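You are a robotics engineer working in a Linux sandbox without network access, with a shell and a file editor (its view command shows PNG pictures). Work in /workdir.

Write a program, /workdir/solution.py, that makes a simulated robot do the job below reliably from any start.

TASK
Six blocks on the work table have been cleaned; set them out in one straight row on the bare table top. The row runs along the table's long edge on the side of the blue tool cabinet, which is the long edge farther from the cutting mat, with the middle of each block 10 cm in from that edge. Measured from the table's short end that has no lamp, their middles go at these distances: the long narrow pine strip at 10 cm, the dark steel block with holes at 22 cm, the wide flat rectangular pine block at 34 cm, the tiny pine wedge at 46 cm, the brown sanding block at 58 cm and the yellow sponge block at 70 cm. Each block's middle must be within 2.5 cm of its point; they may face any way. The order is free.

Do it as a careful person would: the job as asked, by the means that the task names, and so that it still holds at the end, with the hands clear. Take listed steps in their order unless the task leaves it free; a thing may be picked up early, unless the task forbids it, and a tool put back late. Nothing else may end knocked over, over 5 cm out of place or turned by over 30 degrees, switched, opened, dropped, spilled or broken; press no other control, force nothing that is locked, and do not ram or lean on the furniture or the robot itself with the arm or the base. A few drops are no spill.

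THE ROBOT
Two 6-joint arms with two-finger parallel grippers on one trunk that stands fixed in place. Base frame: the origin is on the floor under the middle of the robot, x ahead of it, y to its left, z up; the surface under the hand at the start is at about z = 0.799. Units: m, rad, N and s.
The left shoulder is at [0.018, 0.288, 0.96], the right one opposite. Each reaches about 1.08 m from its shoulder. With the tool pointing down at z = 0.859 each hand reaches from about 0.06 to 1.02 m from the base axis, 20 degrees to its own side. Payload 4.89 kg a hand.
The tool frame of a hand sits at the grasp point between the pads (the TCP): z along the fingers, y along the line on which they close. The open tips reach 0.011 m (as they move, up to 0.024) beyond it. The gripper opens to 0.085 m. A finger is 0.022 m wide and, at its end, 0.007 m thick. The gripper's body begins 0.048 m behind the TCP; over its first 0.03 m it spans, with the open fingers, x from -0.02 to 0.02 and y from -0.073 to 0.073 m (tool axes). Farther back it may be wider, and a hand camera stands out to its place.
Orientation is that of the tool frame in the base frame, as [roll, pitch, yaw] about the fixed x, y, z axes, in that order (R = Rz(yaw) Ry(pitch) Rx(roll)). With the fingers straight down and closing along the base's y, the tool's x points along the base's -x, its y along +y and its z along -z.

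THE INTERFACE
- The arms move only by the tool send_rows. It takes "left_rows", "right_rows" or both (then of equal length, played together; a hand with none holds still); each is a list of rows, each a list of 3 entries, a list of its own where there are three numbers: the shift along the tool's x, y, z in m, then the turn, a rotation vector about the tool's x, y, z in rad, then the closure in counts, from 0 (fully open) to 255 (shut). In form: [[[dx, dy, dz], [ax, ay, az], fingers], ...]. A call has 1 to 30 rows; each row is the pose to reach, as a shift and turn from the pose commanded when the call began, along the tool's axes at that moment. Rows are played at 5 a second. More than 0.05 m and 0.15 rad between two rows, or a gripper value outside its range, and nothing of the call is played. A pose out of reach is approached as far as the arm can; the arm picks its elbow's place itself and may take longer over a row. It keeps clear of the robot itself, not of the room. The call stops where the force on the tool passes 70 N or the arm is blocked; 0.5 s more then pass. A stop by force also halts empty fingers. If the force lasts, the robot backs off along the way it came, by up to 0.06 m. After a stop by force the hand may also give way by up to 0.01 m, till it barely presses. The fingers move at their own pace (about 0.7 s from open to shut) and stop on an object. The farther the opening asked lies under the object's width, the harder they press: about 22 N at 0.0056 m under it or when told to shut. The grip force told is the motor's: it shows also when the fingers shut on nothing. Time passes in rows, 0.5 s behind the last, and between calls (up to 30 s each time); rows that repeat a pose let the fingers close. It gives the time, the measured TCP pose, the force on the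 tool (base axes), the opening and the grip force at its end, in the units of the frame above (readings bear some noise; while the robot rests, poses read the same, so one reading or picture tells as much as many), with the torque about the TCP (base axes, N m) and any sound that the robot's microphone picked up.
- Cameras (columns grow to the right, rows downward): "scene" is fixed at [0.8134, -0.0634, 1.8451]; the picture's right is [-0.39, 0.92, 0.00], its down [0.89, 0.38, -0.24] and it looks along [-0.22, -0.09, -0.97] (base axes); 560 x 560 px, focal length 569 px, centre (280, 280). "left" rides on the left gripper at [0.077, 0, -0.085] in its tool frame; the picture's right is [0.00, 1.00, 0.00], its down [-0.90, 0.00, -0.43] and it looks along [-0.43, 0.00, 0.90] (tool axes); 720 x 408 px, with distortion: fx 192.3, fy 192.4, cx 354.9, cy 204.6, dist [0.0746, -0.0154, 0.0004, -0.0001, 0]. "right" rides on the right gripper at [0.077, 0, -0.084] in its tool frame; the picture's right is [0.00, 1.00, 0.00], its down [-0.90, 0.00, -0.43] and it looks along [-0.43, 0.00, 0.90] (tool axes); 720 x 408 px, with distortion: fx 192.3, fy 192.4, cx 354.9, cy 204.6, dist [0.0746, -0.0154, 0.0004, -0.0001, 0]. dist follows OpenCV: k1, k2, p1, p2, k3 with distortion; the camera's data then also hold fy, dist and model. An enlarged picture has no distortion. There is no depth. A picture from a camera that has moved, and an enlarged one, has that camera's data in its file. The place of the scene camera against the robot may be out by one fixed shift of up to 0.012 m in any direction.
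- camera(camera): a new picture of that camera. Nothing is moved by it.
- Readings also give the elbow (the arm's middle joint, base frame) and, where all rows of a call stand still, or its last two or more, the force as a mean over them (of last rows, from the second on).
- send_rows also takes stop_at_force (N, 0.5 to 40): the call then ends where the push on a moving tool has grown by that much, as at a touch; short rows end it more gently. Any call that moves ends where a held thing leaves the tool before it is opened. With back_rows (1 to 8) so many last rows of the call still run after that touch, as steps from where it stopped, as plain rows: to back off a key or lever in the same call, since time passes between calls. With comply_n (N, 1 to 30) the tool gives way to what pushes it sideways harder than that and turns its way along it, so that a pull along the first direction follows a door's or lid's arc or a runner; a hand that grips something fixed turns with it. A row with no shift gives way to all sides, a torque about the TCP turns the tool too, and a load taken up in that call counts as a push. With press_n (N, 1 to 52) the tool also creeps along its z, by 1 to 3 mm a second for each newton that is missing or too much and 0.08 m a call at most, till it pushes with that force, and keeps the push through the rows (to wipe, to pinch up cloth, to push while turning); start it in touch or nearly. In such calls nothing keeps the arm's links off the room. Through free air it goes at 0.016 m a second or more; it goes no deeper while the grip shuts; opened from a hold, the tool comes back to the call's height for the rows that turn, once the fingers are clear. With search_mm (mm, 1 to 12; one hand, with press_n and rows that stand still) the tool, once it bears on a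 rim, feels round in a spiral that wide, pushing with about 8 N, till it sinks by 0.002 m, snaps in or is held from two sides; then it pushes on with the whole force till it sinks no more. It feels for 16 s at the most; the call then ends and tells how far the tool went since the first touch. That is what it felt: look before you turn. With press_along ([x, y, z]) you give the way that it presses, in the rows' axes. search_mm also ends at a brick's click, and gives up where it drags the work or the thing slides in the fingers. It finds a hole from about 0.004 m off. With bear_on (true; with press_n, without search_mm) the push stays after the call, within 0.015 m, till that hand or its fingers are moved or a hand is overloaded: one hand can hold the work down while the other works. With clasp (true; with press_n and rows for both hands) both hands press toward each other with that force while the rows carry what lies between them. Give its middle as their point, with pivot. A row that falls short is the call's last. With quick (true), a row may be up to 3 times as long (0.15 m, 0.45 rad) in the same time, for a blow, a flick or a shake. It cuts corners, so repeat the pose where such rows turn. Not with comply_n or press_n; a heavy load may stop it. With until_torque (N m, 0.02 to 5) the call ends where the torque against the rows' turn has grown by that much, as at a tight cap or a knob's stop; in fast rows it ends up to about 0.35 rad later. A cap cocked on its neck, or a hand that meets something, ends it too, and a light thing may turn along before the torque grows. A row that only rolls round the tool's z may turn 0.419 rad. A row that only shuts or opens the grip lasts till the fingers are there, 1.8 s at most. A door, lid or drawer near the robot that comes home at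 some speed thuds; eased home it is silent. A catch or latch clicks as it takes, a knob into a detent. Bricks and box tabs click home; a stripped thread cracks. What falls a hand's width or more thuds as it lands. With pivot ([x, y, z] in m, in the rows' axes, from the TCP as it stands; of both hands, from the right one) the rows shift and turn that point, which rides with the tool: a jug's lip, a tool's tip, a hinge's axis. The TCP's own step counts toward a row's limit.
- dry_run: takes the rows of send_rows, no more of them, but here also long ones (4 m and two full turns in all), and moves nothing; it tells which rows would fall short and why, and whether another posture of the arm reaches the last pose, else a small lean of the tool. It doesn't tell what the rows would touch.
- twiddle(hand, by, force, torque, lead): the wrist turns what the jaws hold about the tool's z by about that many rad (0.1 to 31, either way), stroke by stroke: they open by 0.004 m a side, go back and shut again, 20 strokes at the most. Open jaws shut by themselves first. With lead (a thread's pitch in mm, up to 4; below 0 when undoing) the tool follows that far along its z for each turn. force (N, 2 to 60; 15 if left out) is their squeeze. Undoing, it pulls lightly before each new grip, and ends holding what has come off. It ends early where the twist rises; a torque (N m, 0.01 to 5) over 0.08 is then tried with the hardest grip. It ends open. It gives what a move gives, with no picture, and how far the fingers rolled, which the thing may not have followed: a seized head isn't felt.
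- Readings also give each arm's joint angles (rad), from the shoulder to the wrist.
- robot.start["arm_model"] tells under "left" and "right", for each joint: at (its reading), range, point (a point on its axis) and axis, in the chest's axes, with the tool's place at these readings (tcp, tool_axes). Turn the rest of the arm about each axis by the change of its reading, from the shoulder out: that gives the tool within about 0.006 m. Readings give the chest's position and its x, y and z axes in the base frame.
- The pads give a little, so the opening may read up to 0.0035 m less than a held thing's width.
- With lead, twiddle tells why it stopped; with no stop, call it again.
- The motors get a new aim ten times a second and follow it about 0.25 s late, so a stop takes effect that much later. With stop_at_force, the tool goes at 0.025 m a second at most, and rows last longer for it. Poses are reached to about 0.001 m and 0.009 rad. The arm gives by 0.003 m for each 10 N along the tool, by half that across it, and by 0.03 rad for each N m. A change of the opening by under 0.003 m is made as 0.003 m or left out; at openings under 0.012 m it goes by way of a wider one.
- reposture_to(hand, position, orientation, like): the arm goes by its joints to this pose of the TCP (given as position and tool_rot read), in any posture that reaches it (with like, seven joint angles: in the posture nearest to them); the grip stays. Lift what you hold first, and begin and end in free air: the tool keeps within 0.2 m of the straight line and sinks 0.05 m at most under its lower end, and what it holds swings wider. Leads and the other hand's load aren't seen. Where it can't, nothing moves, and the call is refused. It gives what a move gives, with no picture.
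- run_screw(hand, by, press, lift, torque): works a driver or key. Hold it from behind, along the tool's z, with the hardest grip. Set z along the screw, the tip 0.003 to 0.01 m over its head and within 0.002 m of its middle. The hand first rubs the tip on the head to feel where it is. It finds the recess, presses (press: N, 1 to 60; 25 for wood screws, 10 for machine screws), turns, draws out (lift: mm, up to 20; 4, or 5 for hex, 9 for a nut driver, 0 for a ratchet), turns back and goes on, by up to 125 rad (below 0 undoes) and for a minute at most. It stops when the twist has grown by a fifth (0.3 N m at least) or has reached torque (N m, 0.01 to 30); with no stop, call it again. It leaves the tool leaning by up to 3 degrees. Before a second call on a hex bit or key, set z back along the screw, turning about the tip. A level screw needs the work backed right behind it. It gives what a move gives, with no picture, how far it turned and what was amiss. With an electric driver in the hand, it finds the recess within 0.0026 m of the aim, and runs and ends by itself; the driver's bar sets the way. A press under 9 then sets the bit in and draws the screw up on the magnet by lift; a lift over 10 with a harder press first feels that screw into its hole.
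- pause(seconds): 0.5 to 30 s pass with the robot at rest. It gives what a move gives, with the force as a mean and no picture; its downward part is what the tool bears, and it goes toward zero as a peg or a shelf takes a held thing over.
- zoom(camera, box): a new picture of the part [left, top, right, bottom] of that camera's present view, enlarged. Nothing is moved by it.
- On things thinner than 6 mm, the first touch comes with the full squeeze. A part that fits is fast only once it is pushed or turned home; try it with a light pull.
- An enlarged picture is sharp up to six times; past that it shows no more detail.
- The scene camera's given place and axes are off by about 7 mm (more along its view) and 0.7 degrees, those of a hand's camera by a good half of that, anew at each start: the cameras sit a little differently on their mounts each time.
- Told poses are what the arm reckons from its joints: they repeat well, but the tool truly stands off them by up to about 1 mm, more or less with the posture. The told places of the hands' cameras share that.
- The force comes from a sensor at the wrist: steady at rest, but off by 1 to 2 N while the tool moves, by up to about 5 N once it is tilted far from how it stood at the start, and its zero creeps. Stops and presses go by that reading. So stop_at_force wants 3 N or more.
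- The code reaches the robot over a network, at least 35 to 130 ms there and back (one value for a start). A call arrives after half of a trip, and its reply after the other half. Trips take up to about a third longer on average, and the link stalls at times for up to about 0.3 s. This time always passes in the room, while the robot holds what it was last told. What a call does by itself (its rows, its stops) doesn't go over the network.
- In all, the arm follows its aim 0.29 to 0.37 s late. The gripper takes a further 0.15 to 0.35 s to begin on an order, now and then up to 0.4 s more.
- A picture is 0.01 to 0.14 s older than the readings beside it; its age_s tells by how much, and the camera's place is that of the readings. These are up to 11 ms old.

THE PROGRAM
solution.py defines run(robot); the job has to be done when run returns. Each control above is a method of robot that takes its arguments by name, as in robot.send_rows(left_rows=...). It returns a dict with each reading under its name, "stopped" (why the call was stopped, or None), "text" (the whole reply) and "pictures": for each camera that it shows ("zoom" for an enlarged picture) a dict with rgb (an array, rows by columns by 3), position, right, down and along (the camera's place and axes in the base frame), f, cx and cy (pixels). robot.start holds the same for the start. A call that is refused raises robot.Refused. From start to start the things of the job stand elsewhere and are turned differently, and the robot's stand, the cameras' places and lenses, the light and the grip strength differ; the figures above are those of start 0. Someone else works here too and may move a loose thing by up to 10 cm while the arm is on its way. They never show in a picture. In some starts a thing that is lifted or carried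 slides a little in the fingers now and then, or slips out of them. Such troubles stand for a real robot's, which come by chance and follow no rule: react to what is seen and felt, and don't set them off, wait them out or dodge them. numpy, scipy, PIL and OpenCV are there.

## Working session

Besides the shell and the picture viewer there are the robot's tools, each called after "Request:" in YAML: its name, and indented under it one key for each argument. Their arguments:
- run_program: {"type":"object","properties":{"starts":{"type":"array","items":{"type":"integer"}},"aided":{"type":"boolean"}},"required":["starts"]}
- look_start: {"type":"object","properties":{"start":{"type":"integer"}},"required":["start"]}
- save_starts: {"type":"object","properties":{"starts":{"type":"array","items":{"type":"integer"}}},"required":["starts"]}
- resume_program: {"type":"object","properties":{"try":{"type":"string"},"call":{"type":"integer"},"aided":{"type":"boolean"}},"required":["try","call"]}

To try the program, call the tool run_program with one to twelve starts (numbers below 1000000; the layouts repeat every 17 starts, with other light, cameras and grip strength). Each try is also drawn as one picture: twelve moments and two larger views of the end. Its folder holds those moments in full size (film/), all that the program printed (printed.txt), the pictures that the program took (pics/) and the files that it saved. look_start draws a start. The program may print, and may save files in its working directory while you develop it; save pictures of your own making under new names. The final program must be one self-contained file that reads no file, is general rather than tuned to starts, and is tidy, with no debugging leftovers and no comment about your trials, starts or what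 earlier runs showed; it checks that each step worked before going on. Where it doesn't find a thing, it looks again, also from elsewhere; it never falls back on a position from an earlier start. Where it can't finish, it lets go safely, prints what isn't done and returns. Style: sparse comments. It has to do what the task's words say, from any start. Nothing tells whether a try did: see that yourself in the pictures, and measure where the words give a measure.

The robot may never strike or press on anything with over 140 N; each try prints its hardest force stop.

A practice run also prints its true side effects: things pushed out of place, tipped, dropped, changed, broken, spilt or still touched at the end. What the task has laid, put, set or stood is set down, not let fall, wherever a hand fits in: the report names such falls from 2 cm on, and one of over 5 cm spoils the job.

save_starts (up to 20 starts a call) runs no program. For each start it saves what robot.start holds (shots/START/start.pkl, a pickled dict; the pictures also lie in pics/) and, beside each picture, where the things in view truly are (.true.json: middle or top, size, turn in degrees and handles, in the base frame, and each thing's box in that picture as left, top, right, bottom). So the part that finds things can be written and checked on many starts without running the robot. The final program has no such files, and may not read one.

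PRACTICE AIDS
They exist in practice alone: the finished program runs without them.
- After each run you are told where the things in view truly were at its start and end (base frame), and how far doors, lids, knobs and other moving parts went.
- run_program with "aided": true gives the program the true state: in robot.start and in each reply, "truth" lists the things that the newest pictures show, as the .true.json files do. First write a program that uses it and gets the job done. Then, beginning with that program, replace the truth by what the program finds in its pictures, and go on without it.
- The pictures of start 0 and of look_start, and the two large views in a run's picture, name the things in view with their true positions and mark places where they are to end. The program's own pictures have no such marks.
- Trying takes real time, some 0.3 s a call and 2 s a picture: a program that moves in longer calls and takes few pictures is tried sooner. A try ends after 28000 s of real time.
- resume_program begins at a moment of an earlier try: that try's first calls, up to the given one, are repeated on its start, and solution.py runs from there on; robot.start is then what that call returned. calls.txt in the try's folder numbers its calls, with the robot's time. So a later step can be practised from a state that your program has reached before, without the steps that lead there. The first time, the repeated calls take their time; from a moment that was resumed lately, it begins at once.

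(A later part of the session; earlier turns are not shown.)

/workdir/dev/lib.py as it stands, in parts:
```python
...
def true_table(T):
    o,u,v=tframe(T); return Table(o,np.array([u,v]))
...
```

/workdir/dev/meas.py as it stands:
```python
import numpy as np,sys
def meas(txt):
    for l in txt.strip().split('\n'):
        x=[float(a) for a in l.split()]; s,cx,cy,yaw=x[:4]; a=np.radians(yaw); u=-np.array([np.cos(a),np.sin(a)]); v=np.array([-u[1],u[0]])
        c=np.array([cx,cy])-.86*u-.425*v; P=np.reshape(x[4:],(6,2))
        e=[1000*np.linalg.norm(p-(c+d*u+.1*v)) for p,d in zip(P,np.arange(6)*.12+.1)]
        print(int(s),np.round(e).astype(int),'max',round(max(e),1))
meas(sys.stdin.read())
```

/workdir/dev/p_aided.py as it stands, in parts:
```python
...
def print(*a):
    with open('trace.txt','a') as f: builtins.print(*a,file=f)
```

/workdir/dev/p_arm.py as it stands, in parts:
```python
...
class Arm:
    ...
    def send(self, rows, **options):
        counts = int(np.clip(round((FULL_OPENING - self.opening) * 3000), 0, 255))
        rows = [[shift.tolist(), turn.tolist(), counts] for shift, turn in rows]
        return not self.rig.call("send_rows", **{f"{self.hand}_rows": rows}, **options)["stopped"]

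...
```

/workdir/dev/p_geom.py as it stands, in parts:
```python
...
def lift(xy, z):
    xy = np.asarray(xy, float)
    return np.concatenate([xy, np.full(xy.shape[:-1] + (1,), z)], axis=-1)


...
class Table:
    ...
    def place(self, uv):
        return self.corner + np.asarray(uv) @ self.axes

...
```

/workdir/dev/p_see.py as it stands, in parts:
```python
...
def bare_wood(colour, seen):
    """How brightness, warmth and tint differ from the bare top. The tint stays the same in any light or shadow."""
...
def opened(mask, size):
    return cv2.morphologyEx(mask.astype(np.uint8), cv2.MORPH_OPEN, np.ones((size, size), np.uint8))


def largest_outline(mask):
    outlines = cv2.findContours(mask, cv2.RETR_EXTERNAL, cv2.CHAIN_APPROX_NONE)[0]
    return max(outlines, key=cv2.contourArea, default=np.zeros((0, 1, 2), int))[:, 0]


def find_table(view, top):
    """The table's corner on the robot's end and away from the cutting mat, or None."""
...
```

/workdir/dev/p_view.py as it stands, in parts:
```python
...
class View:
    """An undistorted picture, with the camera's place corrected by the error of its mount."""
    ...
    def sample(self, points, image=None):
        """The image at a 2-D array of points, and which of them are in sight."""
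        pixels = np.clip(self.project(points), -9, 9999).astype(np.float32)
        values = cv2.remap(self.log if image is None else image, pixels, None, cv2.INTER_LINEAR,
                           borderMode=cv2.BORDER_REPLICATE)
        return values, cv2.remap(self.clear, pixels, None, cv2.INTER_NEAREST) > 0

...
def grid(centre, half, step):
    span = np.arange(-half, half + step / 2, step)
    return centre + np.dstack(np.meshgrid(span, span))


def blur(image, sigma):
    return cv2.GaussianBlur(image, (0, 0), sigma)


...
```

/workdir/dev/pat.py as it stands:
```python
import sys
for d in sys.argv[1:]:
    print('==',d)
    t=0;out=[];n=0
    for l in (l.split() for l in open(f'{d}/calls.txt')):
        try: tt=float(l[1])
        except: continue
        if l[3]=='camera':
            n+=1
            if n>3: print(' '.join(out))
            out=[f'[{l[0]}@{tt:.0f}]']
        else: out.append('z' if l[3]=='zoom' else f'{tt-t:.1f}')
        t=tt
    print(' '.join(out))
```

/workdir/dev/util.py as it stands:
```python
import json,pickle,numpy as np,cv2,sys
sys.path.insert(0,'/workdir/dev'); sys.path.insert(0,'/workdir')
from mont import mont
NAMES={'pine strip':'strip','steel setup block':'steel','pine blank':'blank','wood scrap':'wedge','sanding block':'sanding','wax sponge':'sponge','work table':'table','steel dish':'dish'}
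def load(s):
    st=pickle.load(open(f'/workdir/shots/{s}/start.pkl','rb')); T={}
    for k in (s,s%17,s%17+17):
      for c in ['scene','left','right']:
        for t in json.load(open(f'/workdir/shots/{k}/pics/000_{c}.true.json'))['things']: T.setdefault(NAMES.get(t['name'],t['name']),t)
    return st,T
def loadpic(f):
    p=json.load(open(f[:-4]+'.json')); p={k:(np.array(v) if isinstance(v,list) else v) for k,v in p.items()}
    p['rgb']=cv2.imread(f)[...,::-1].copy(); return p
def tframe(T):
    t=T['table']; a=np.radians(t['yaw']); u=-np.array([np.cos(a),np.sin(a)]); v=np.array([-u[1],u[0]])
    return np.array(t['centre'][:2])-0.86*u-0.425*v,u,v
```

View /workdir/runs/032_start117/film.png

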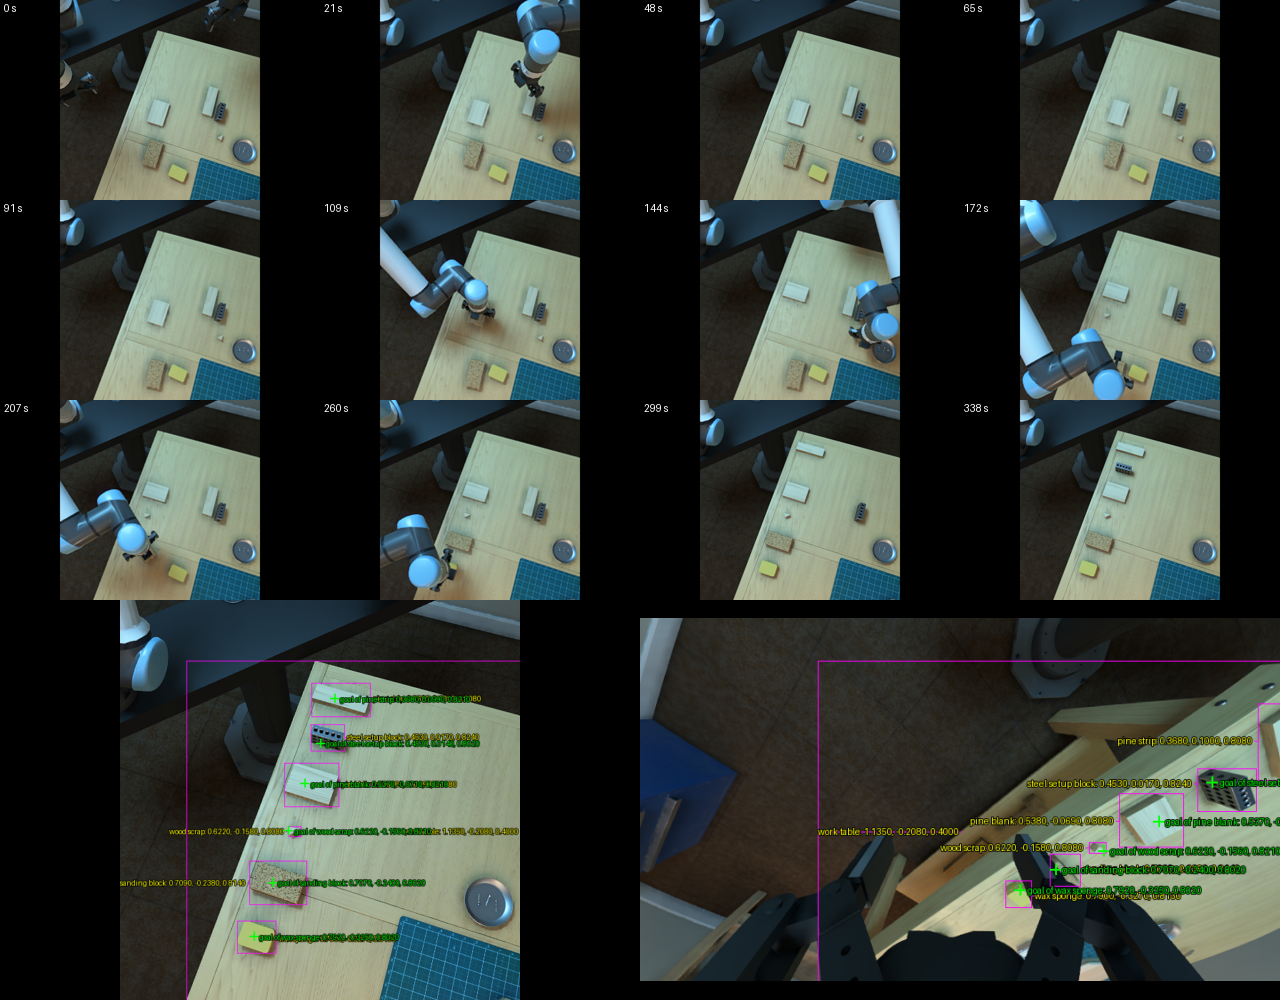

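Request:
run_program:
  starts: [126,127,128,129,130,131,132,133,134,135,136,138]

```text
start 126: the program ran to its end; ended at 265 s after 178 calls; force stops 0; side effects: none; picture: runs/033_start126/film.png
truly, at the start (base frame, m): pine strip middle [0.692, 0.148, 0.808], turned 135.0 degrees; work table middle [1.206, -0.208, 0.4], turned 135.0 degrees; steel setup block middle [0.867, 0.211, 0.824], turned 135.0 degrees; pine blank middle [0.82, -0.161, 0.808], turned 135.0 degrees; wood scrap middle [0.807, -0.004, 0.808], turned 53.0 degrees; sanding block middle [0.945, -0.139, 0.814], turned 135.0 degrees; wax sponge middle [0.983, -0.291, 0.813]
truly, at the end (base frame, m): pine strip middle [0.441, 0.097, 0.808], turned -135.0 degrees; work table middle [1.206, -0.208, 0.4], turned 135.0 degrees; steel setup block middle [0.525, 0.011, 0.824], turned -135.0 degrees; pine blank middle [0.61, -0.072, 0.808], turned -135.0 degrees; wood scrap middle [0.697, -0.156, 0.808], turned 43.0 degrees; sanding block middle [0.783, -0.239, 0.814], turned -136.0 degrees; wax sponge middle [0.867, -0.324, 0.813]
truly, parts that move: screw case lid turns from 0 (shut) to 115 (open) degrees: -0 at the start, -0 to -0 on the way, -0 at the end; screw case catch turns from 0 (shut) to 80 (open) degrees: -0 at the start, -0 to -0 on the way, -0 at the end
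All six blocks are in place.

start 127: the program ran to its end; ended at 300 s after 199 calls; force stops 0; side effects: none; picture: runs/033_start127/film.png
truly, at the start (base frame, m): pine strip middle [0.533, 0.243, 0.808], turned 135.0 degrees; work table middle [1.135, -0.208, 0.4], turned 135.0 degrees; steel setup block middle [0.687, 0.363, 0.824], turned 135.0 degrees; pine blank middle [0.784, 0.141, 0.808], turned 135.0 degrees; wood scrap middle [0.79, 0.279, 0.808], turned -91.0 degrees; sanding block middle [0.68, -0.05, 0.814], turned 135.0 degrees; wax sponge middle [0.883, -0.086, 0.813]
truly, at the end (base frame, m): pine strip middle [0.368, 0.099, 0.808], turned -135.0 degrees; work table middle [1.135, -0.208, 0.4], turned 135.0 degrees; steel setup block middle [0.451, 0.016, 0.824], turned -135.0 degrees; pine blank middle [0.536, -0.071, 0.808], turned -135.0 degrees; wood scrap middle [0.619, -0.156, 0.808], turned -134.0 degrees; sanding block middle [0.707, -0.239, 0.814], turned -135.0 degrees; wax sponge middle [0.792, -0.324, 0.813]
truly, parts that move: screw case lid turns from 0 (shut) to 115 (open) degrees: -0 at the start, -0 to -0 on the way, -0 at the end
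All six blocks are in place.

start 128: the program ran to its end; ended at 268 s after 175 calls; force stops 0; side effects: none; picture: runs/033_start128/film.png
truly, at the start (base frame, m): pine strip middle [0.637, 0.233, 0.808], turned 135.0 degrees; work table middle [1.206, -0.208, 0.4], turned 135.0 degrees; steel setup block middle [0.783, 0.148, 0.824], turned 135.0 degrees; pine blank middle [0.641, -0.14, 0.808], turned 135.0 degrees; wood scrap middle [0.891, 0.059, 0.808], turned 169.0 degrees; sanding block middle [0.951, -0.125, 0.814], turned 135.0 degrees; wax sponge middle [0.908, -0.267, 0.813]
truly, at the end (base frame, m): pine strip middle [0.438, 0.098, 0.808], turned -135.0 degrees; work table middle [1.206, -0.208, 0.4], turned 135.0 degrees; steel setup block middle [0.525, 0.014, 0.824], turned -135.0 degrees; pine blank middle [0.61, -0.071, 0.808], turned -135.0 degrees; wood scrap middle [0.696, -0.156, 0.808], turned -137.0 degrees; sanding block middle [0.778, -0.242, 0.814], turned -135.0 degrees; wax sponge middle [0.862, -0.327, 0.813]
truly, parts that move: screw case lid turns from 0 (shut) to 115 (open) degrees: -0 at the start, -0 to -0 on the way, -0 at the end; screw case catch turns from 0 (shut) to 80 (open) degrees: -0 at the start, -0 to -0 on the way, -0 at the end
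All six blocks are in place.

start 129: the program ran to its end; ended at 272 s after 168 calls; force stops 0; side effects: none; picture: runs/033_start129/film.png
truly, at the start (base frame, m): pine strip middle [0.6, 0.259, 0.808], turned 135.0 degrees; work table middle [1.135, -0.208, 0.4], turned 135.0 degrees; steel setup block middle [0.759, 0.142, 0.824], turned 135.0 degrees; pine blank middle [0.6, -0.009, 0.808], turned 135.0 degrees; wood scrap middle [0.868, 0.218, 0.808], turned -156.0 degrees; sanding block middle [0.742, -0.074, 0.814], turned 135.0 degrees; wax sponge middle [0.917, -0.153, 0.813]
truly, at the end (base frame, m): pine strip middle [0.368, 0.101, 0.808], turned -135.0 degrees; work table middle [1.135, -0.208, 0.4], turned 135.0 degrees; steel setup block middle [0.454, 0.016, 0.824], turned -135.0 degrees; pine blank middle [0.539, -0.07, 0.808], turned -135.0 degrees; wood scrap middle [0.624, -0.154, 0.808], turned -136.0 degrees; sanding block middle [0.71, -0.238, 0.814], turned -135.0 degrees; wax sponge middle [0.795, -0.323, 0.813]
truly, parts that move: screw case catch turns from 0 (shut) to 80 (open) degrees: -0 at the start, -0 to -0 on the way, -0 at the end; screw case lid turns from 0 (shut) to 115 (open) degrees: -0 at the start, -0 to -0 on the way, -0 at the end
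All six blocks are in place.

start 130: the program ran to its end; ended at 283 s after 172 calls; force stops 0; side effects: none; picture: runs/033_start130/film.png
truly, at the start (base frame, m): pine strip middle [0.67, 0.18, 0.808], turned 135.0 degrees; work table middle [1.17, -0.244, 0.4], turned 135.0 degrees; steel setup block middle [0.779, 0.112, 0.824], turned 135.0 degrees; pine blank middle [0.666, -0.185, 0.808], turned 135.0 degrees; wood scrap middle [0.923, 0.176, 0.808], turned 21.0 degrees; sanding block middle [0.839, -0.183, 0.814], turned 135.0 degrees; wax sponge middle [0.972, -0.31, 0.813]
truly, at the end (base frame, m): pine strip middle [0.404, 0.061, 0.808], turned -135.0 degrees; work table middle [1.17, -0.244, 0.4], turned 135.0 degrees; steel setup block middle [0.488, -0.023, 0.824], turned -135.0 degrees; pine blank middle [0.573, -0.108, 0.808], turned -135.0 degrees; wood scrap middle [0.658, -0.192, 0.808], turned 43.0 degrees; sanding block middle [0.745, -0.274, 0.814], turned -135.0 degrees; wax sponge middle [0.831, -0.359, 0.813]
truly, parts that move: screw case lid turns from 0 (shut) to 115 (open) degrees: -0 at the start, -0 to -0 on the way, -0 at the end; screw case catch turns from 0 (shut) to 80 (open) degrees: -0 at the start, -0 to -0 on the way, -0 at the end
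All six blocks are in place.

start 131: the program ran to its end; ended at 267 s after 169 calls; force stops 0; side effects: none; picture: runs/033_start131/film.png
truly, at the start (base frame, m): pine strip middle [0.649, 0.236, 0.808], turned 135.0 degrees; work table middle [1.17, -0.244, 0.4], turned 135.0 degrees; steel setup block middle [0.798, 0.208, 0.824], turned 135.0 degrees; pine blank middle [0.688, 0.059, 0.808], turned 135.0 degrees; wood scrap middle [0.796, 0.117, 0.808], turned 16.0 degrees; sanding block middle [0.878, -0.069, 0.814], turned 135.0 degrees; wax sponge middle [0.95, -0.156, 0.813]
truly, at the end (base frame, m): pine strip middle [0.404, 0.062, 0.808], turned -135.0 degrees; work table middle [1.17, -0.244, 0.4], turned 135.0 degrees; steel setup block middle [0.489, -0.022, 0.824], turned -135.0 degrees; pine blank middle [0.574, -0.106, 0.808], turned -135.0 degrees; wood scrap middle [0.658, -0.192, 0.808], turned 43.0 degrees; sanding block middle [0.744, -0.274, 0.814], turned -135.0 degrees; wax sponge middle [0.823, -0.364, 0.813]
truly, parts that move: screw case lid turns from 0 (shut) to 115 (open) degrees: -0 at the start, -0 to -0 on the way, -0 at the end; screw case catch turns from 0 (shut) to 80 (open) degrees: -0 at the start, -0 to -0 on the way, -0 at the end
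All six blocks are in place.

start 132: the program ran to its end; ended at 276 s after 175 calls; force stops 0; side effects: none; picture: runs/033_start132/film.png
truly, at the start (base frame, m): pine strip middle [0.586, 0.17, 0.808], turned 135.0 degrees; work table middle [1.135, -0.208, 0.4], turned 135.0 degrees; steel setup block middle [0.768, 0.083, 0.824], turned 135.0 degrees; pine blank middle [0.602, -0.086, 0.808], turned 135.0 degrees; wood scrap middle [0.661, 0.097, 0.808], turned 117.0 degrees; sanding block middle [0.846, -0.054, 0.814], turned 135.0 degrees; wax sponge middle [0.943, -0.252, 0.813]; steel dish middle [0.955, 0.148, 0.807], turned 135.0 degrees
truly, at the end (base frame, m): pine strip middle [0.37, 0.099, 0.808], turned -135.0 degrees; work table middle [1.135, -0.208, 0.4], turned 135.0 degrees; steel setup block middle [0.456, 0.017, 0.824], turned -135.0 degrees; pine blank middle [0.539, -0.07, 0.808], turned -135.0 degrees; wood scrap middle [0.623, -0.155, 0.808], turned 46.0 degrees; sanding block middle [0.709, -0.238, 0.814], turned -135.0 degrees; wax sponge middle [0.796, -0.322, 0.813]
truly, parts that move: screw case lid turns from 0 (shut) to 115 (open) degrees: -0 at the start, -0 to -0 on the way, -0 at the end; screw case catch turns from 0 (shut) to 80 (open) degrees: -0 at the start, -0 to -0 on the way, -0 at the end
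All six blocks are in place.

start 133: the program ran to its end; ended at 277 s after 170 calls; force stops 0; side effects: none; picture: runs/033_start133/film.png
truly, at the start (base frame, m): pine strip middle [0.577, 0.164, 0.808], turned 135.0 degrees; work table middle [1.135, -0.208, 0.4], turned 135.0 degrees; steel setup block middle [0.707, 0.082, 0.824], turned 135.0 degrees; pine blank middle [0.614, -0.156, 0.808], turned 135.0 degrees; wood scrap middle [0.819, 0.108, 0.808], turned -62.0 degrees; sanding block middle [0.85, -0.099, 0.814], turned 135.0 degrees; wax sponge middle [0.859, -0.354, 0.813]
truly, at the end (base frame, m): pine strip middle [0.368, 0.099, 0.808], turned -135.0 degrees; work table middle [1.135, -0.208, 0.4], turned 135.0 degrees; steel setup block middle [0.455, 0.014, 0.824], turned -135.0 degrees; pine blank middle [0.539, -0.07, 0.808], turned -135.0 degrees; wood scrap middle [0.623, -0.156, 0.808], turned -134.0 degrees; sanding block middle [0.712, -0.237, 0.814], turned -135.0 degrees; wax sponge middle [0.795, -0.323, 0.813]
truly, parts that move: screw case lid turns from 0 (shut) to 115 (open) degrees: -0 at the start, -0 to -0 on the way, -0 at the end; screw case catch turns from 0 (shut) to 80 (open) degrees: -0 at the start, -0 to -0 on the way, -0 at the end
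All six blocks are in place.

start 134: the program ran to its end; ended at 312 s after 192 calls; force stops 0; side effects: none; picture: runs/033_start134/film.png
truly, at the start (base frame, m): pine strip middle [0.694, 0.136, 0.808], turned 135.0 degrees; work table middle [1.135, -0.208, 0.4], turned 135.0 degrees; steel setup block middle [0.762, 0.143, 0.824], turned 135.0 degrees; pine blank middle [0.633, -0.104, 0.808], turned 135.0 degrees; wood scrap middle [0.863, 0.088, 0.808], turned -93.0 degrees; sanding block middle [0.783, -0.207, 0.814], turned 135.0 degrees; wax sponge middle [0.902, -0.151, 0.813]
truly, at the end (base frame, m): pine strip middle [0.367, 0.099, 0.808], turned -135.0 degrees; work table middle [1.135, -0.208, 0.4], turned 135.0 degrees; steel setup block middle [0.453, 0.016, 0.824], turned -135.0 degrees; pine blank middle [0.537, -0.071, 0.808], turned -135.0 degrees; wood scrap middle [0.622, -0.154, 0.808], turned -135.0 degrees; sanding block middle [0.71, -0.238, 0.814], turned -135.0 degrees; wax sponge middle [0.79, -0.326, 0.813]
truly, parts that move: screw case lid turns from 0 (shut) to 115 (open) degrees: -0 at the start, -0 to -0 on the way, -0 at the end; screw case catch turns from 0 (shut) to 80 (open) degrees: -0 at the start, -0 to -0 on the way, -0 at the end
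All six blocks are in place.

start 135: the program ran to its end; ended at 269 s after 172 calls; force stops 0; side effects: none; picture: runs/033_start135/film.png
truly, at the start (base frame, m): pine strip middle [0.572, 0.119, 0.808], turned 135.0 degrees; work table middle [1.17, -0.244, 0.4], turned 135.0 degrees; steel setup block middle [0.786, -0.033, 0.824], turned 135.0 degrees; pine blank middle [0.619, -0.151, 0.808], turned 135.0 degrees; wood scrap middle [0.851, 0.106, 0.808], turned -39.0 degrees; sanding block middle [0.868, -0.238, 0.814], turned 135.0 degrees; wax sponge middle [0.957, -0.291, 0.813]
truly, at the end (base frame, m): pine strip middle [0.403, 0.064, 0.808], turned -135.0 degrees; work table middle [1.17, -0.244, 0.4], turned 135.0 degrees; steel setup block middle [0.488, -0.021, 0.824], turned -135.0 degrees; pine blank middle [0.573, -0.106, 0.808], turned -135.0 degrees; wood scrap middle [0.66, -0.19, 0.808], turned 42.0 degrees; sanding block middle [0.744, -0.274, 0.814], turned -135.0 degrees; wax sponge middle [0.831, -0.358, 0.813]
truly, parts that move: screw case lid turns from 0 (shut) to 115 (open) degrees: -0 at the start, -0 to -0 on the way, -0 at the end; screw case catch turns from 0 (shut) to 80 (open) degrees: -0 at the start, -0 to -0 on the way, -0 at the end
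All six blocks are in place.

start 136: the program ran to its end; ended at 279 s after 177 calls; force stops 0; side effects: none; picture: runs/033_start136/film.png
truly, at the start (base frame, m): pine strip middle [0.491, 0.039, 0.808], turned 135.0 degrees; work table middle [1.135, -0.279, 0.4], turned 135.0 degrees; steel setup block middle [0.694, -0.003, 0.824], turned 135.0 degrees; pine blank middle [0.819, -0.007, 0.808], turned 135.0 degrees; wood scrap middle [0.708, 0.085, 0.808], turned 133.0 degrees; sanding block middle [0.775, -0.156, 0.814], turned 135.0 degrees; wax sponge middle [0.952, -0.349, 0.813]
truly, at the end (base frame, m): pine strip middle [0.37, 0.03, 0.808], turned -135.0 degrees; work table middle [1.135, -0.279, 0.4], turned 135.0 degrees; steel setup block middle [0.454, -0.057, 0.824], turned -135.0 degrees; pine blank middle [0.538, -0.141, 0.808], turned -135.0 degrees; wood scrap middle [0.624, -0.227, 0.808], turned 48.0 degrees; sanding block middle [0.711, -0.309, 0.814], turned -135.0 degrees; wax sponge middle [0.791, -0.398, 0.813]
truly, parts that move: screw case lid turns from 0 (shut) to 115 (open) degrees: -0 at the start, -0 to -0 on the way, -0 at the end; screw case catch turns from 0 (shut) to 80 (open) degrees: -0 at the start, -0 to -0 on the way, -0 at the end
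All six blocks are in place.

start 138: the program ran to its end; ended at 359 s after 210 calls; force stops 0; side effects: none; picture: runs/033_start138/film.png
truly, at the start (base frame, m): pine strip middle [0.744, 0.219, 0.808], turned 90.0 degrees; work table middle [0.655, -0.45, 0.4], turned 90.0 degrees; steel setup block middle [0.814, 0.158, 0.824], turned 90.0 degrees; pine blank middle [0.617, 0.223, 0.808], turned 90.0 degrees; wood scrap middle [0.614, 0.074, 0.808], turned 164.0 degrees; sanding block middle [0.438, -0.02, 0.814], turned 90.0 degrees; wax sponge middle [0.442, -0.229, 0.813]; wood screw middle [0.761, -0.069, 0.805], turned -177.0 degrees; wood screw middle [0.595, -0.39, 0.807], turned 83.0 degrees; wood screw middle [0.78, -0.067, 0.805], turned -15.0 degrees; steel dish middle [0.78, -0.07, 0.807], turned 90.0 degrees; wood screw middle [0.594, -0.403, 0.807], turned 90.0 degrees; wood screw middle [0.799, -0.073, 0.805], turned 5.0 degrees; screw case lid middle [0.591, -0.426, 0.82], turned to -0.0 degrees (shut 0.0, open 115.0); wood screw middle [0.595, -0.417, 0.807], turned 97.0 degrees; clear screw case middle [0.592, -0.427, 0.809], turned 90.0 degrees
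truly, at the end (base frame, m): pine strip middle [0.333, 0.308, 0.808], turned 0.0 degrees; work table middle [0.655, -0.45, 0.4], turned 90.0 degrees; steel setup block middle [0.332, 0.191, 0.824], turned 180.0 degrees; pine blank middle [0.333, 0.07, 0.808], turned 0.0 degrees; wood scrap middle [0.329, -0.051, 0.808], turned 179.0 degrees; sanding block middle [0.337, -0.172, 0.814], turned 180.0 degrees; wax sponge middle [0.329, -0.291, 0.813]; paste wax tin lid middle [0.33, -0.65, 0.83], turned 90.0 degrees; paste wax tin middle [0.33, -0.65, 0.816], turned 90.0 degrees; slotted pine stand middle [0.547, -0.635, 0.843], turned 90.0 degrees; screw case lid middle [0.591, -0.426, 0.82], turned to -0.0 degrees (shut 0.0, open 115.0); clear screw case middle [0.592, -0.427, 0.809], turned 90.0 degrees; hilt button middle [0.37, -0.815, 0.839], slid to -0.0 (shut 0.0, open 0.002); wooden bracket middle [0.717, -0.617, 0.838], turned -169.0 degrees; countersink bit middle [0.728, -0.458, 0.805], turned -68.0 degrees; prop hilt middle [0.37, -0.866, 0.818], turned 90.0 degrees
truly, parts that move: screw case lid turns from 0 (shut) to 115 (open) degrees: -0 at the start, -0 to -0 on the way, -0 at the end; screw case catch turns from 0 (shut) to 80 (open) degrees: -0 at the start, -0 to -0 on the way, -0 at the end; hilt button slides from 0 (shut) to 2 (open) mm: -0 at the start, -0 to -0 on the way, -0 at the end
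All six blocks are in place.
```

```bash
cd /workdir && cp solution.py dev/final_v3.py && python dev/meas.py <<'E'
117 1.135 -0.208 135 0.368 0.1 0.453 0.017 0.538 -0.069 0.622 -0.158 0.709 -0.238 0.79 -0.327
126 1.206 -0.208 135 0.441 0.097 0.525 0.011 0.61 -0.072 0.697 -0.156 0.783 -0.239 0.867 -0.324
127 1.135 -0.208 135 0.368 0.099 0.451 0.016 0.536 -0.071 0.619 -0.156 0.707 -0.239 0.792 -0.324
128 1.206 -0.208 135 0.438 0.098 0.525 0.014 0.61 -0.071 0.696 -0.156 0.778 -0.242 0.862 -0.327
129 1.135 -0.208 135 0.368 0.101 0.454 0.016 0.539 -0.07 0.624 -0.154 0.71 -0.238 0.795 -0.323
130 1.17 -0.244 135 0.404 0.061 0.488 -0.023 0.573 -0.108 0.658 -0.192 0.745 -0.274 0.831 -0.359
131 1.17 -0.244 135 0.404 0.062 0.489 -0.022 0.574 -0.106 0.658 -0.192 0.744 -0.274 0.823 -0.364
132 1.135 -0.208 135 0.37 0.099 0.456 0.017 0.539 -0.07 0.623 -0.155 0.709 -0.238 0.796 -0.322
133 1.135 -0.208 135 0.368 0.099 0.455 0.014 0.539 -0.07 0.623 -0.156 0.712 -0.237 0.795 -0.323
134 1.135 -0.208 135 0.367 0.099 0.453 0.016 0.537 -0.071 0.622 -0.154 0.71 -0.238 0.79 -0.326
135 1.17 -0.244 135 0.403 0.064 0.488 -0.021 0.573 -0.106 0.66 -0.19 0.744 -0.274 0.831 -0.358
136 1.135 -0.279 135 0.37 0.03 0.454 -0.057 0.538 -0.141 0.624 -0.227 0.711 -0.309 0.791 -0.398
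138 0.655 -0.45 90 0.333 0.308 0.332 0.191 0.333 0.07 0.329 -0.051 0.337 -0.172 0.329 -0.291
E
for d in runs/033_*; do echo $d $(ls $d/pics/*scene.png | wc -l); done; python dev/pat.py runs/033_start127 runs/033_start134 runs/033_start138 runs/033_start126 runs/033_start136
```

```text
117 [0 2 1 3 3 3] max 3.1
126 [3 4 2 4 5 4] max 4.9
127 [1 2 2 4 1 1] max 3.5
128 [2 2 2 3 2 3] max 2.8
129 [1 2 2 2 3 3] max 3.4
130 [3 2 2 1 3 4] max 4.3
131 [2 2 2 1 3 5] max 5.2
132 [2 4 2 1 3 5] max 4.8
133 [1 2 2 1 6 3] max 5.6
134 [1 1 1 1 3 2] max 3.3
135 [0 0 1 3 3 5] max 4.8
136 [3 2 1 2 4 3] max 4.2
138 [4 2 3 1 7 1] max 7.3
runs/033_start126 10
runs/033_start127 11
runs/033_start128 10
runs/033_start129 10
runs/033_start130 10
runs/033_start131 10
runs/033_start132 10
runs/033_start133 10
runs/033_start134 11
runs/033_start135 10
runs/033_start136 10
runs/033_start138 10
== runs/033_start127
[24@47] z z z z z z z z z z z z z z z z z z z z z z z z z z z z z z z 7.5 z 2.3 1.3 4.1 1.4 1.5 3.7 2.2 1.3 1.9 1.5 4.4
[69@100] z z z z z z 6.0 z 2.1 0.9 4.0 1.5 1.3 1.8 1.3 4.1
[86@127] z z z z z z z z z z z z 5.4 z 2.0 2.1 4.1 1.5 1.4 2.9 2.9 2.3 1.3 1.9 1.4 4.9
[113@168] z z z z z z 5.7 z 2.0 0.9 4.0 1.5 1.5 3.7 2.2 1.2 1.9 1.3 3.4
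[133@201] z z z z z z 3.7 z 2.3 1.4 4.1 1.5 1.5 4.1 2.4 1.2 1.9 1.9 3.8
[153@234] z z z z z z 4.8 z 1.9 0.9 4.0 1.3 1.5 3.6 2.3 1.2 1.9 0.9 4.3
[173@266] z z z z z z 5.0 z 1.5 1.3 4.0 1.7 1.4 3.3 2.2 1.5 1.8 1.3 3.5
[193@297] z z z z z z
== runs/033_start134
[30@64] z z z z z z z z z z z z z z z z z z z z z z 5.8 z 1.9 0.9 4.1 1.5 1.3 1.9 1.3 4.0
[63@103] z z z z z z z z z 5.3 z 1.9 0.9 4.2 1.3 1.5 3.7 2.3 1.3 1.9 0.9 3.7
[86@138] z z z z z z 5.2 z 1.7 1.3 4.1 1.5 1.5 3.8 2.2 1.3 1.9 1.3 3.5
[106@171] z z z z z z 5.7 z 2.1 1.7 4.2 1.5 1.5 3.5 2.3 1.3 1.9 1.5 4.9
[126@207] z z z z z z 5.3 z 1.5 1.3 4.1 1.5 1.5 2.6 2.4 1.3 1.9 1.6 3.4
[146@239] z z z z z z 5.8 z 2.1 1.5 4.1 1.6 1.5 3.7 2.3 1.5 1.9 1.5 4.3
[166@275] z z z z z z 4.6 z 2.1 1.4 4.1 1.5 1.5 3.7 2.5 1.3 1.9 1.7 3.9
[186@309] z z z z z z
== runs/033_start138
[54@124] z z z z z z z z z z z z z z z z z z z z z z z z z z z z z z z 5.8 z 2.1 1.6 4.1 1.6 1.5 2.8 2.7 2.4 1.3 2.0 1.7 4.1
[100@181] z z z z z z 6.8 z 1.7 1.3 4.2 1.6 1.5 2.8 2.4 1.3 2.0 1.5 3.4 3.3
[121@218] z z z z z z 5.9 z 2.1 1.1 4.2 1.5 1.6 2.5 2.5 2.3 1.6 1.9 1.1 4.8
[142@254] z z z z z z 6.3 z 1.9 0.9 4.2 1.5 1.5 3.8 1.9 1.3 1.3 2.0 1.0 4.3
[163@289] z z z z z z 4.4 z 1.9 1.8 4.1 1.4 1.5 4.1 2.0 1.2 1.3 2.0 1.5 2.6
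[184@322] z z z z z z 4.8 z 1.9 1.6 4.1 1.6 1.5 4.6 2.2 1.4 1.9 1.9 3.2
[204@356] z z z z z z
== runs/033_start126
[24@47] z z z z z z z z z z z z z z z z z z z z z z z z z z z z z z z 6.9 z 2.4 1.2 4.0 1.3 1.4 3.8 2.2 1.3 1.8 1.3 4.4
[69@98] z z z z z z 6.2 z 2.0 1.5 4.0 1.3 1.4 2.5 2.2 1.3 1.8 1.7 3.6
[89@131] z z z z z z 5.1 z 2.0 1.5 4.0 1.5 1.4 3.8 2.2 1.2 1.2 1.9 1.6 3.9
[110@166] z z z z z z 5.0 z 1.9 0.8 4.1 1.5 1.4 2.5 2.4 1.9 1.2 1.2 1.9 0.8 3.9
[132@200] z z z z z z 5.1 z 1.5 1.3 4.0 2.0 1.5 2.8 2.5 1.4 1.9 1.4 3.9
[152@231] z z z z z z 5.3 z 2.0 0.9 4.0 1.3 1.4 3.4 2.2 1.3 1.8 1.3 3.6
[172@262] z z z z z z
== runs/033_start136
[24@49] z z z z z z z z z z z z z z z z z z z z z z z z z z z z z z z 6.4 z 2.3 1.4 4.1 1.6 1.5 3.7 2.3 1.4 1.9 1.5 4.2
[69@105] z z z z z z 6.3 z 2.2 1.5 4.2 1.5 1.5 3.8 2.0 1.0 1.3 2.0 1.7 3.7
[90@141] z z z z z z 5.0 z 1.8 1.0 4.2 1.5 1.5 3.8 2.4 1.4 1.9 1.1 3.4
[110@174] z z z z z z 5.7 z 2.0 0.9 4.1 1.4 1.5 3.8 1.9 1.3 1.3 2.1 0.9 3.4
[131@208] z z z z z z 4.9 z 1.9 1.5 4.2 1.3 1.5 3.6 2.4 1.3 1.9 2.0 5.1
[151@243] z z z z z z 4.7 z 1.8 1.6 4.1 2.2 1.5 2.7 2.4 1.3 1.9 1.4 3.5
[171@276] z z z z z z
```

View /workdir/runs/033_start138/film.png

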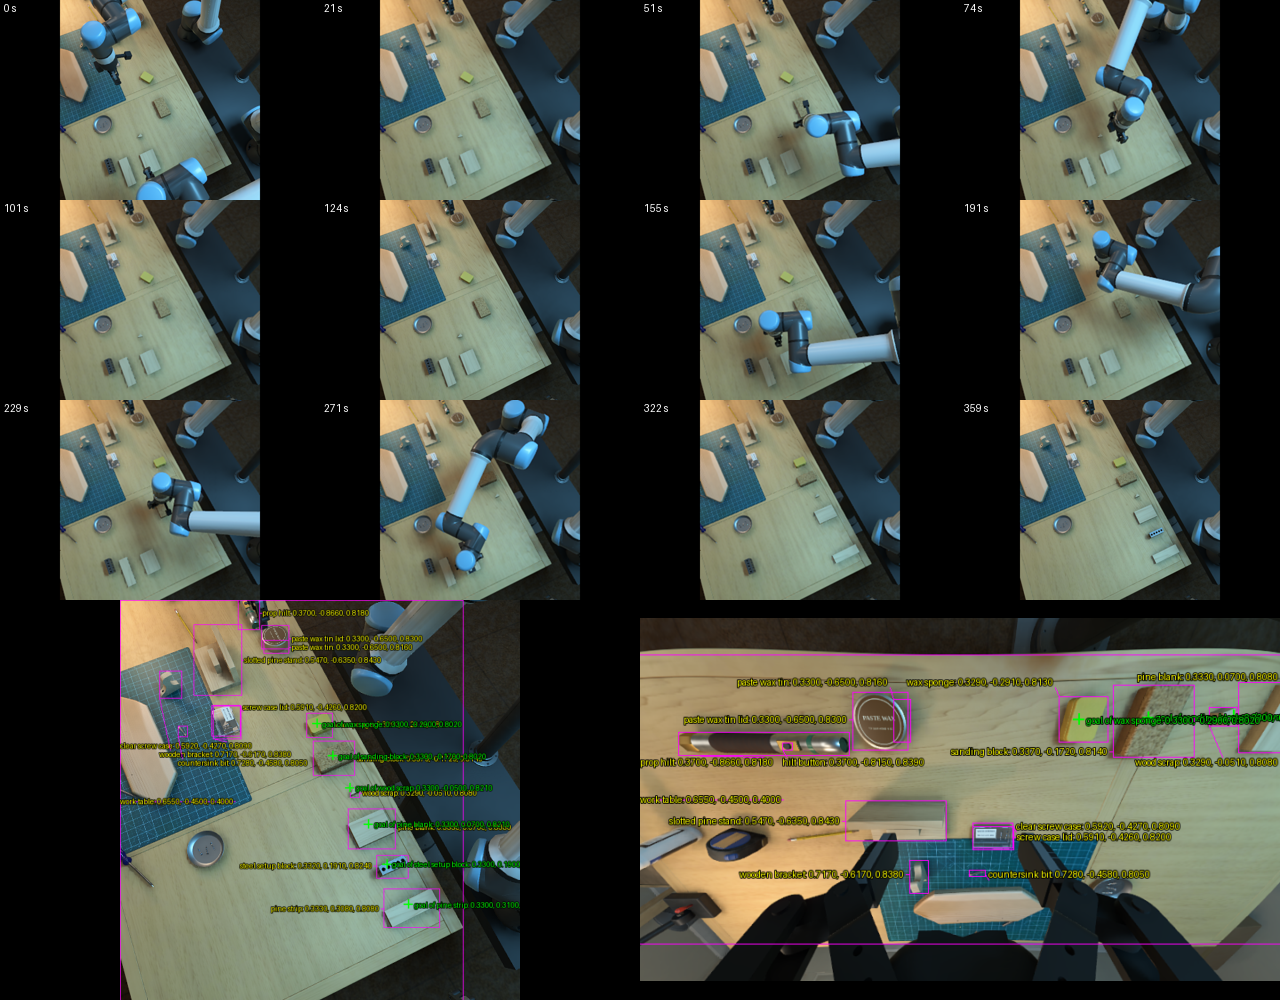

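```bash
cd /workdir && sed -n 1,56p runs/033_start138/calls.txt | tr '\n' ';' | sed 's/send_rows/m/g'; echo; sed -n 1,32p runs/033_start134/calls.txt | tr '\n' ';' | sed 's/send_rows/m/g'; echo; ls runs/033_start138/pics/*scene.png | head -4; ls runs/033_start127/pics/*scene.png runs/033_start134/pics/*scene.png | tr '\n' ' '
python - <<'E'
import cv2,glob,numpy as np
rows=[]
for s,(i,j) in ((127,(4,5)),(134,(3,4))):
    f=sorted(glob.glob(f'runs/033_start{s}/pics/*scene.png')); rows.append(np.hstack([cv2.imread(f[i]),cv2.imread(f[j])]))
cv2.imwrite('dev/o25.png',np.vstack(rows))
E
```

```text
1 2.7 s m;2 5.9 s m;3 6.0 s camera;4 9.8 s m;5 9.9 s zoom;6 13.8 s m;7 17.5 s m;8 17.6 s zoom;9 21.4 s m;10 25.4 s m;11 25.4 s zoom;12 29.5 s m;13 33.4 s m;14 33.5 s zoom;15 37.5 s m;16 40.7 s m;17 40.8 s zoom;18 44.1 s m;19 44.1 s zoom;20 47.6 s m;21 47.7 s zoom;22 51.2 s m;23 51.3 s zoom;24 54.9 s m;25 55.0 s zoom;26 58.5 s m;27 58.6 s zoom;28 62.2 s m;29 66.5 s m;30 66.6 s zoom;31 69.9 s m;32 70.0 s zoom;33 73.6 s m;34 73.8 s zoom;35 77.3 s m;36 77.4 s zoom;37 85.2 s m;38 85.3 s camera;39 89.1 s m;40 89.2 s zoom;41 93.0 s m;42 96.8 s m;43 96.9 s zoom;44 100.7 s m;45 104.7 s m;46 104.7 s zoom;47 108.8 s m;48 112.8 s m;49 112.8 s zoom;50 116.9 s m;51 120.2 s m;52 120.2 s zoom;53 123.5 s m;54 123.7 s camera;55 124.2 s zoom;56 124.6 s zoom;
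1 3.1 s m;2 5.6 s m;3 5.7 s camera;4 9.7 s m;5 9.8 s zoom;6 13.6 s m;7 13.7 s zoom;8 17.6 s m;9 17.7 s zoom;10 21.2 s m;11 21.3 s zoom;12 24.9 s m;13 25.0 s zoom;14 28.3 s m;15 28.4 s zoom;16 32.4 s m;17 36.8 s m;18 36.9 s zoom;19 40.4 s m;20 40.5 s zoom;21 44.1 s m;22 44.2 s zoom;23 47.7 s m;24 47.8 s zoom;25 56.0 s m;26 56.1 s camera;27 59.8 s m;28 59.9 s zoom;29 63.7 s m;30 63.8 s camera;31 64.3 s zoom;32 64.7 s zoom;
runs/033_start138/pics/000_scene.png
runs/033_start138/pics/004_scene.png
runs/033_start138/pics/049_scene.png
runs/033_start138/pics/070_scene.png
runs/033_start127/pics/000_scene.png runs/033_start127/pics/004_scene.png runs/033_start127/pics/029_scene.png runs/033_start127/pics/030_scene.png runs/033_start127/pics/083_scene.png runs/033_start127/pics/103_scene.png runs/033_start127/pics/135_scene.png runs/033_start127/pics/158_scene.png runs/033_start127/pics/180_scene.png runs/033_start127/pics/202_scene.png runs/033_start127/pics/224_scene.png runs/033_start134/pics/000_scene.png runs/033_start134/pics/004_scene.png runs/033_start134/pics/033_scene.png runs/033_start134/pics/038_scene.png runs/033_start134/pics/077_scene.png runs/033_start134/pics/105_scene.png runs/033_start134/pics/128_scene.png runs/033_start134/pics/151_scene.png runs/033_start134/pics/173_scene.png runs/033_start134/pics/195_scene.png runs/033_start134/pics/217_scene.png 
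```

View /workdir/dev/o25.png

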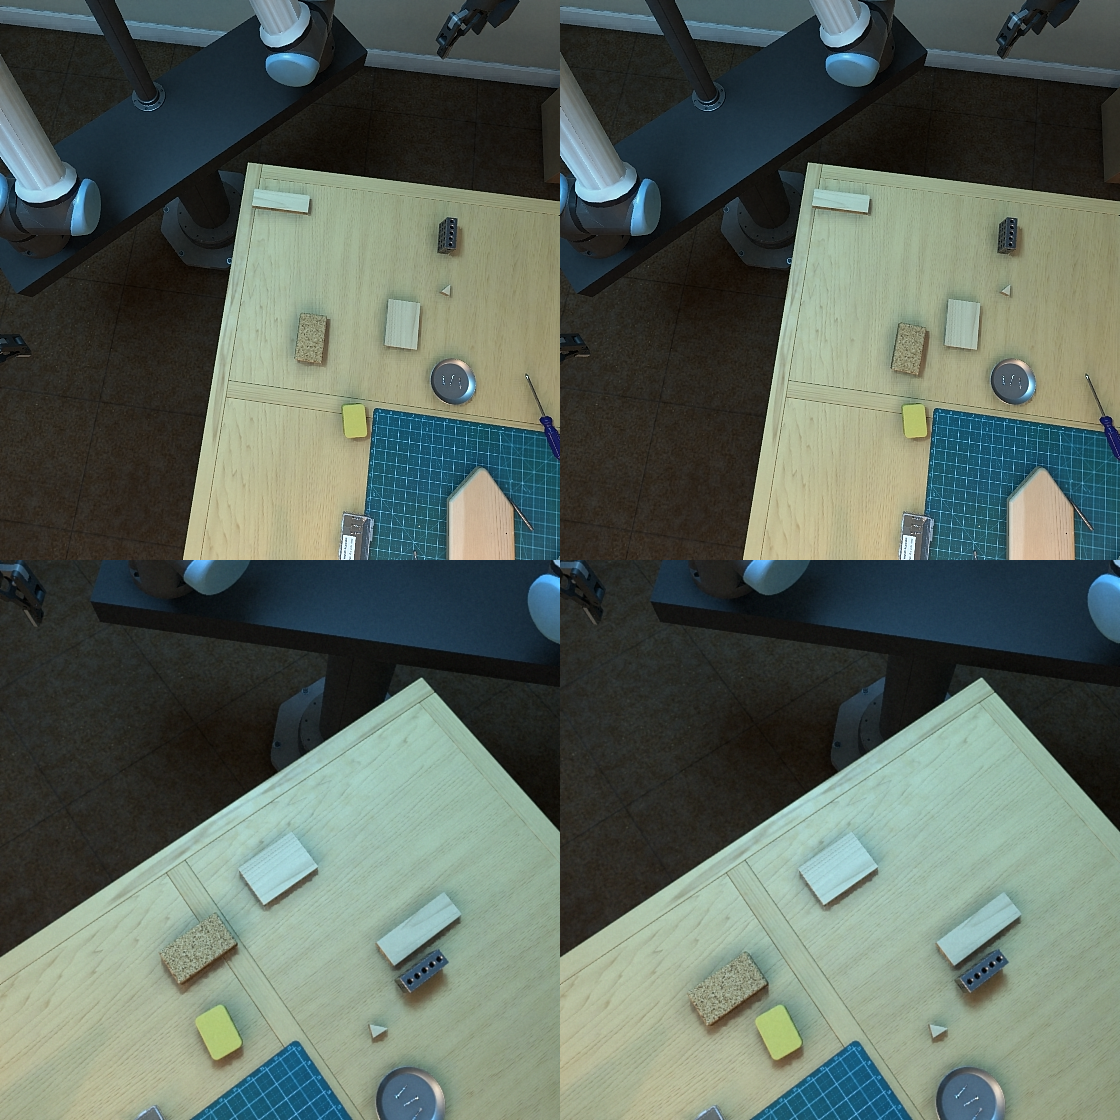

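```bash
cd /workdir && cat > dev/t26.py <<'E'
import sys; sys.path.insert(0,'dev')
from lib import *
f=sys.argv[1]; s=int(f.split('start')[1].split('/')[0]); tb=true_table(load(s%17)[1])
pic=loadpic(f); v=View(pic,'scene',np.zeros(6))
xy=grid(np.array([.75,0]),.85,.004)
c,seen=v.sample(lift(xy,.799),pic['rgb'])
c=(c*seen[...,None]).astype(np.uint8).copy()
colour,seen=v.sample(lift(xy,.799),blur(v.log,.8))
light,warm,tint=bare_wood(colour,seen)
wood = largest_outline(opened(seen & (light > -0.75) & (warm > -0.25) & (np.abs(tint) < 0.1), 3))
cv2.polylines(c,[wood.astype(np.int32)],True,(255,0,0),1)
within = cv2.fillConvexPoly(np.zeros(seen.shape, np.uint8), cv2.convexHull(wood), 1) > 0
blue = largest_outline(opened(seen & within & (blur(warm, 1) < -0.42) & (light > -1.4), 5))
if len(blue): cv2.polylines(c,[blue.astype(np.int32)],True,(0,255,0),1)
P=((tb.place([[0,0],[1.72,0],[1.72,.85],[0,.85]])-xy[0,0])/.004).astype(np.int32)
cv2.polylines(c,[P],True,(255,255,0),1)
print(len(wood),len(blue),cv2.contourArea(blue)*.004**2 if len(blue)>2 else 0)
_s=sharpen_table
def sharpen_table(view,table,top):
    print('coarse',table.corner,table.axes,'true',tb.corner,tb.axes); r=_s(view,table,top); print('sharp',r); return r
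import lib; lib.sharpen_table=sharpen_table
print(find_table(v,.799))
cv2.imwrite('dev/o26.png',np.hstack([cv2.resize(c,(800,800)),cv2.resize(pic['rgb'],(800,800))])[...,::-1])
E
python dev/t26.py runs/033_start138/pics/004_scene.png
```

```text
1384 312 0.069136
coarse [ 0.22915017 -0.85484507] [[-0.00872654  0.99996192]
 [ 0.99996192  0.00872654]] true [0.23 0.41] [[-6.123234e-17 -1.000000e+00]
 [ 1.000000e+00 -6.123234e-17]]
sharp None
None
```

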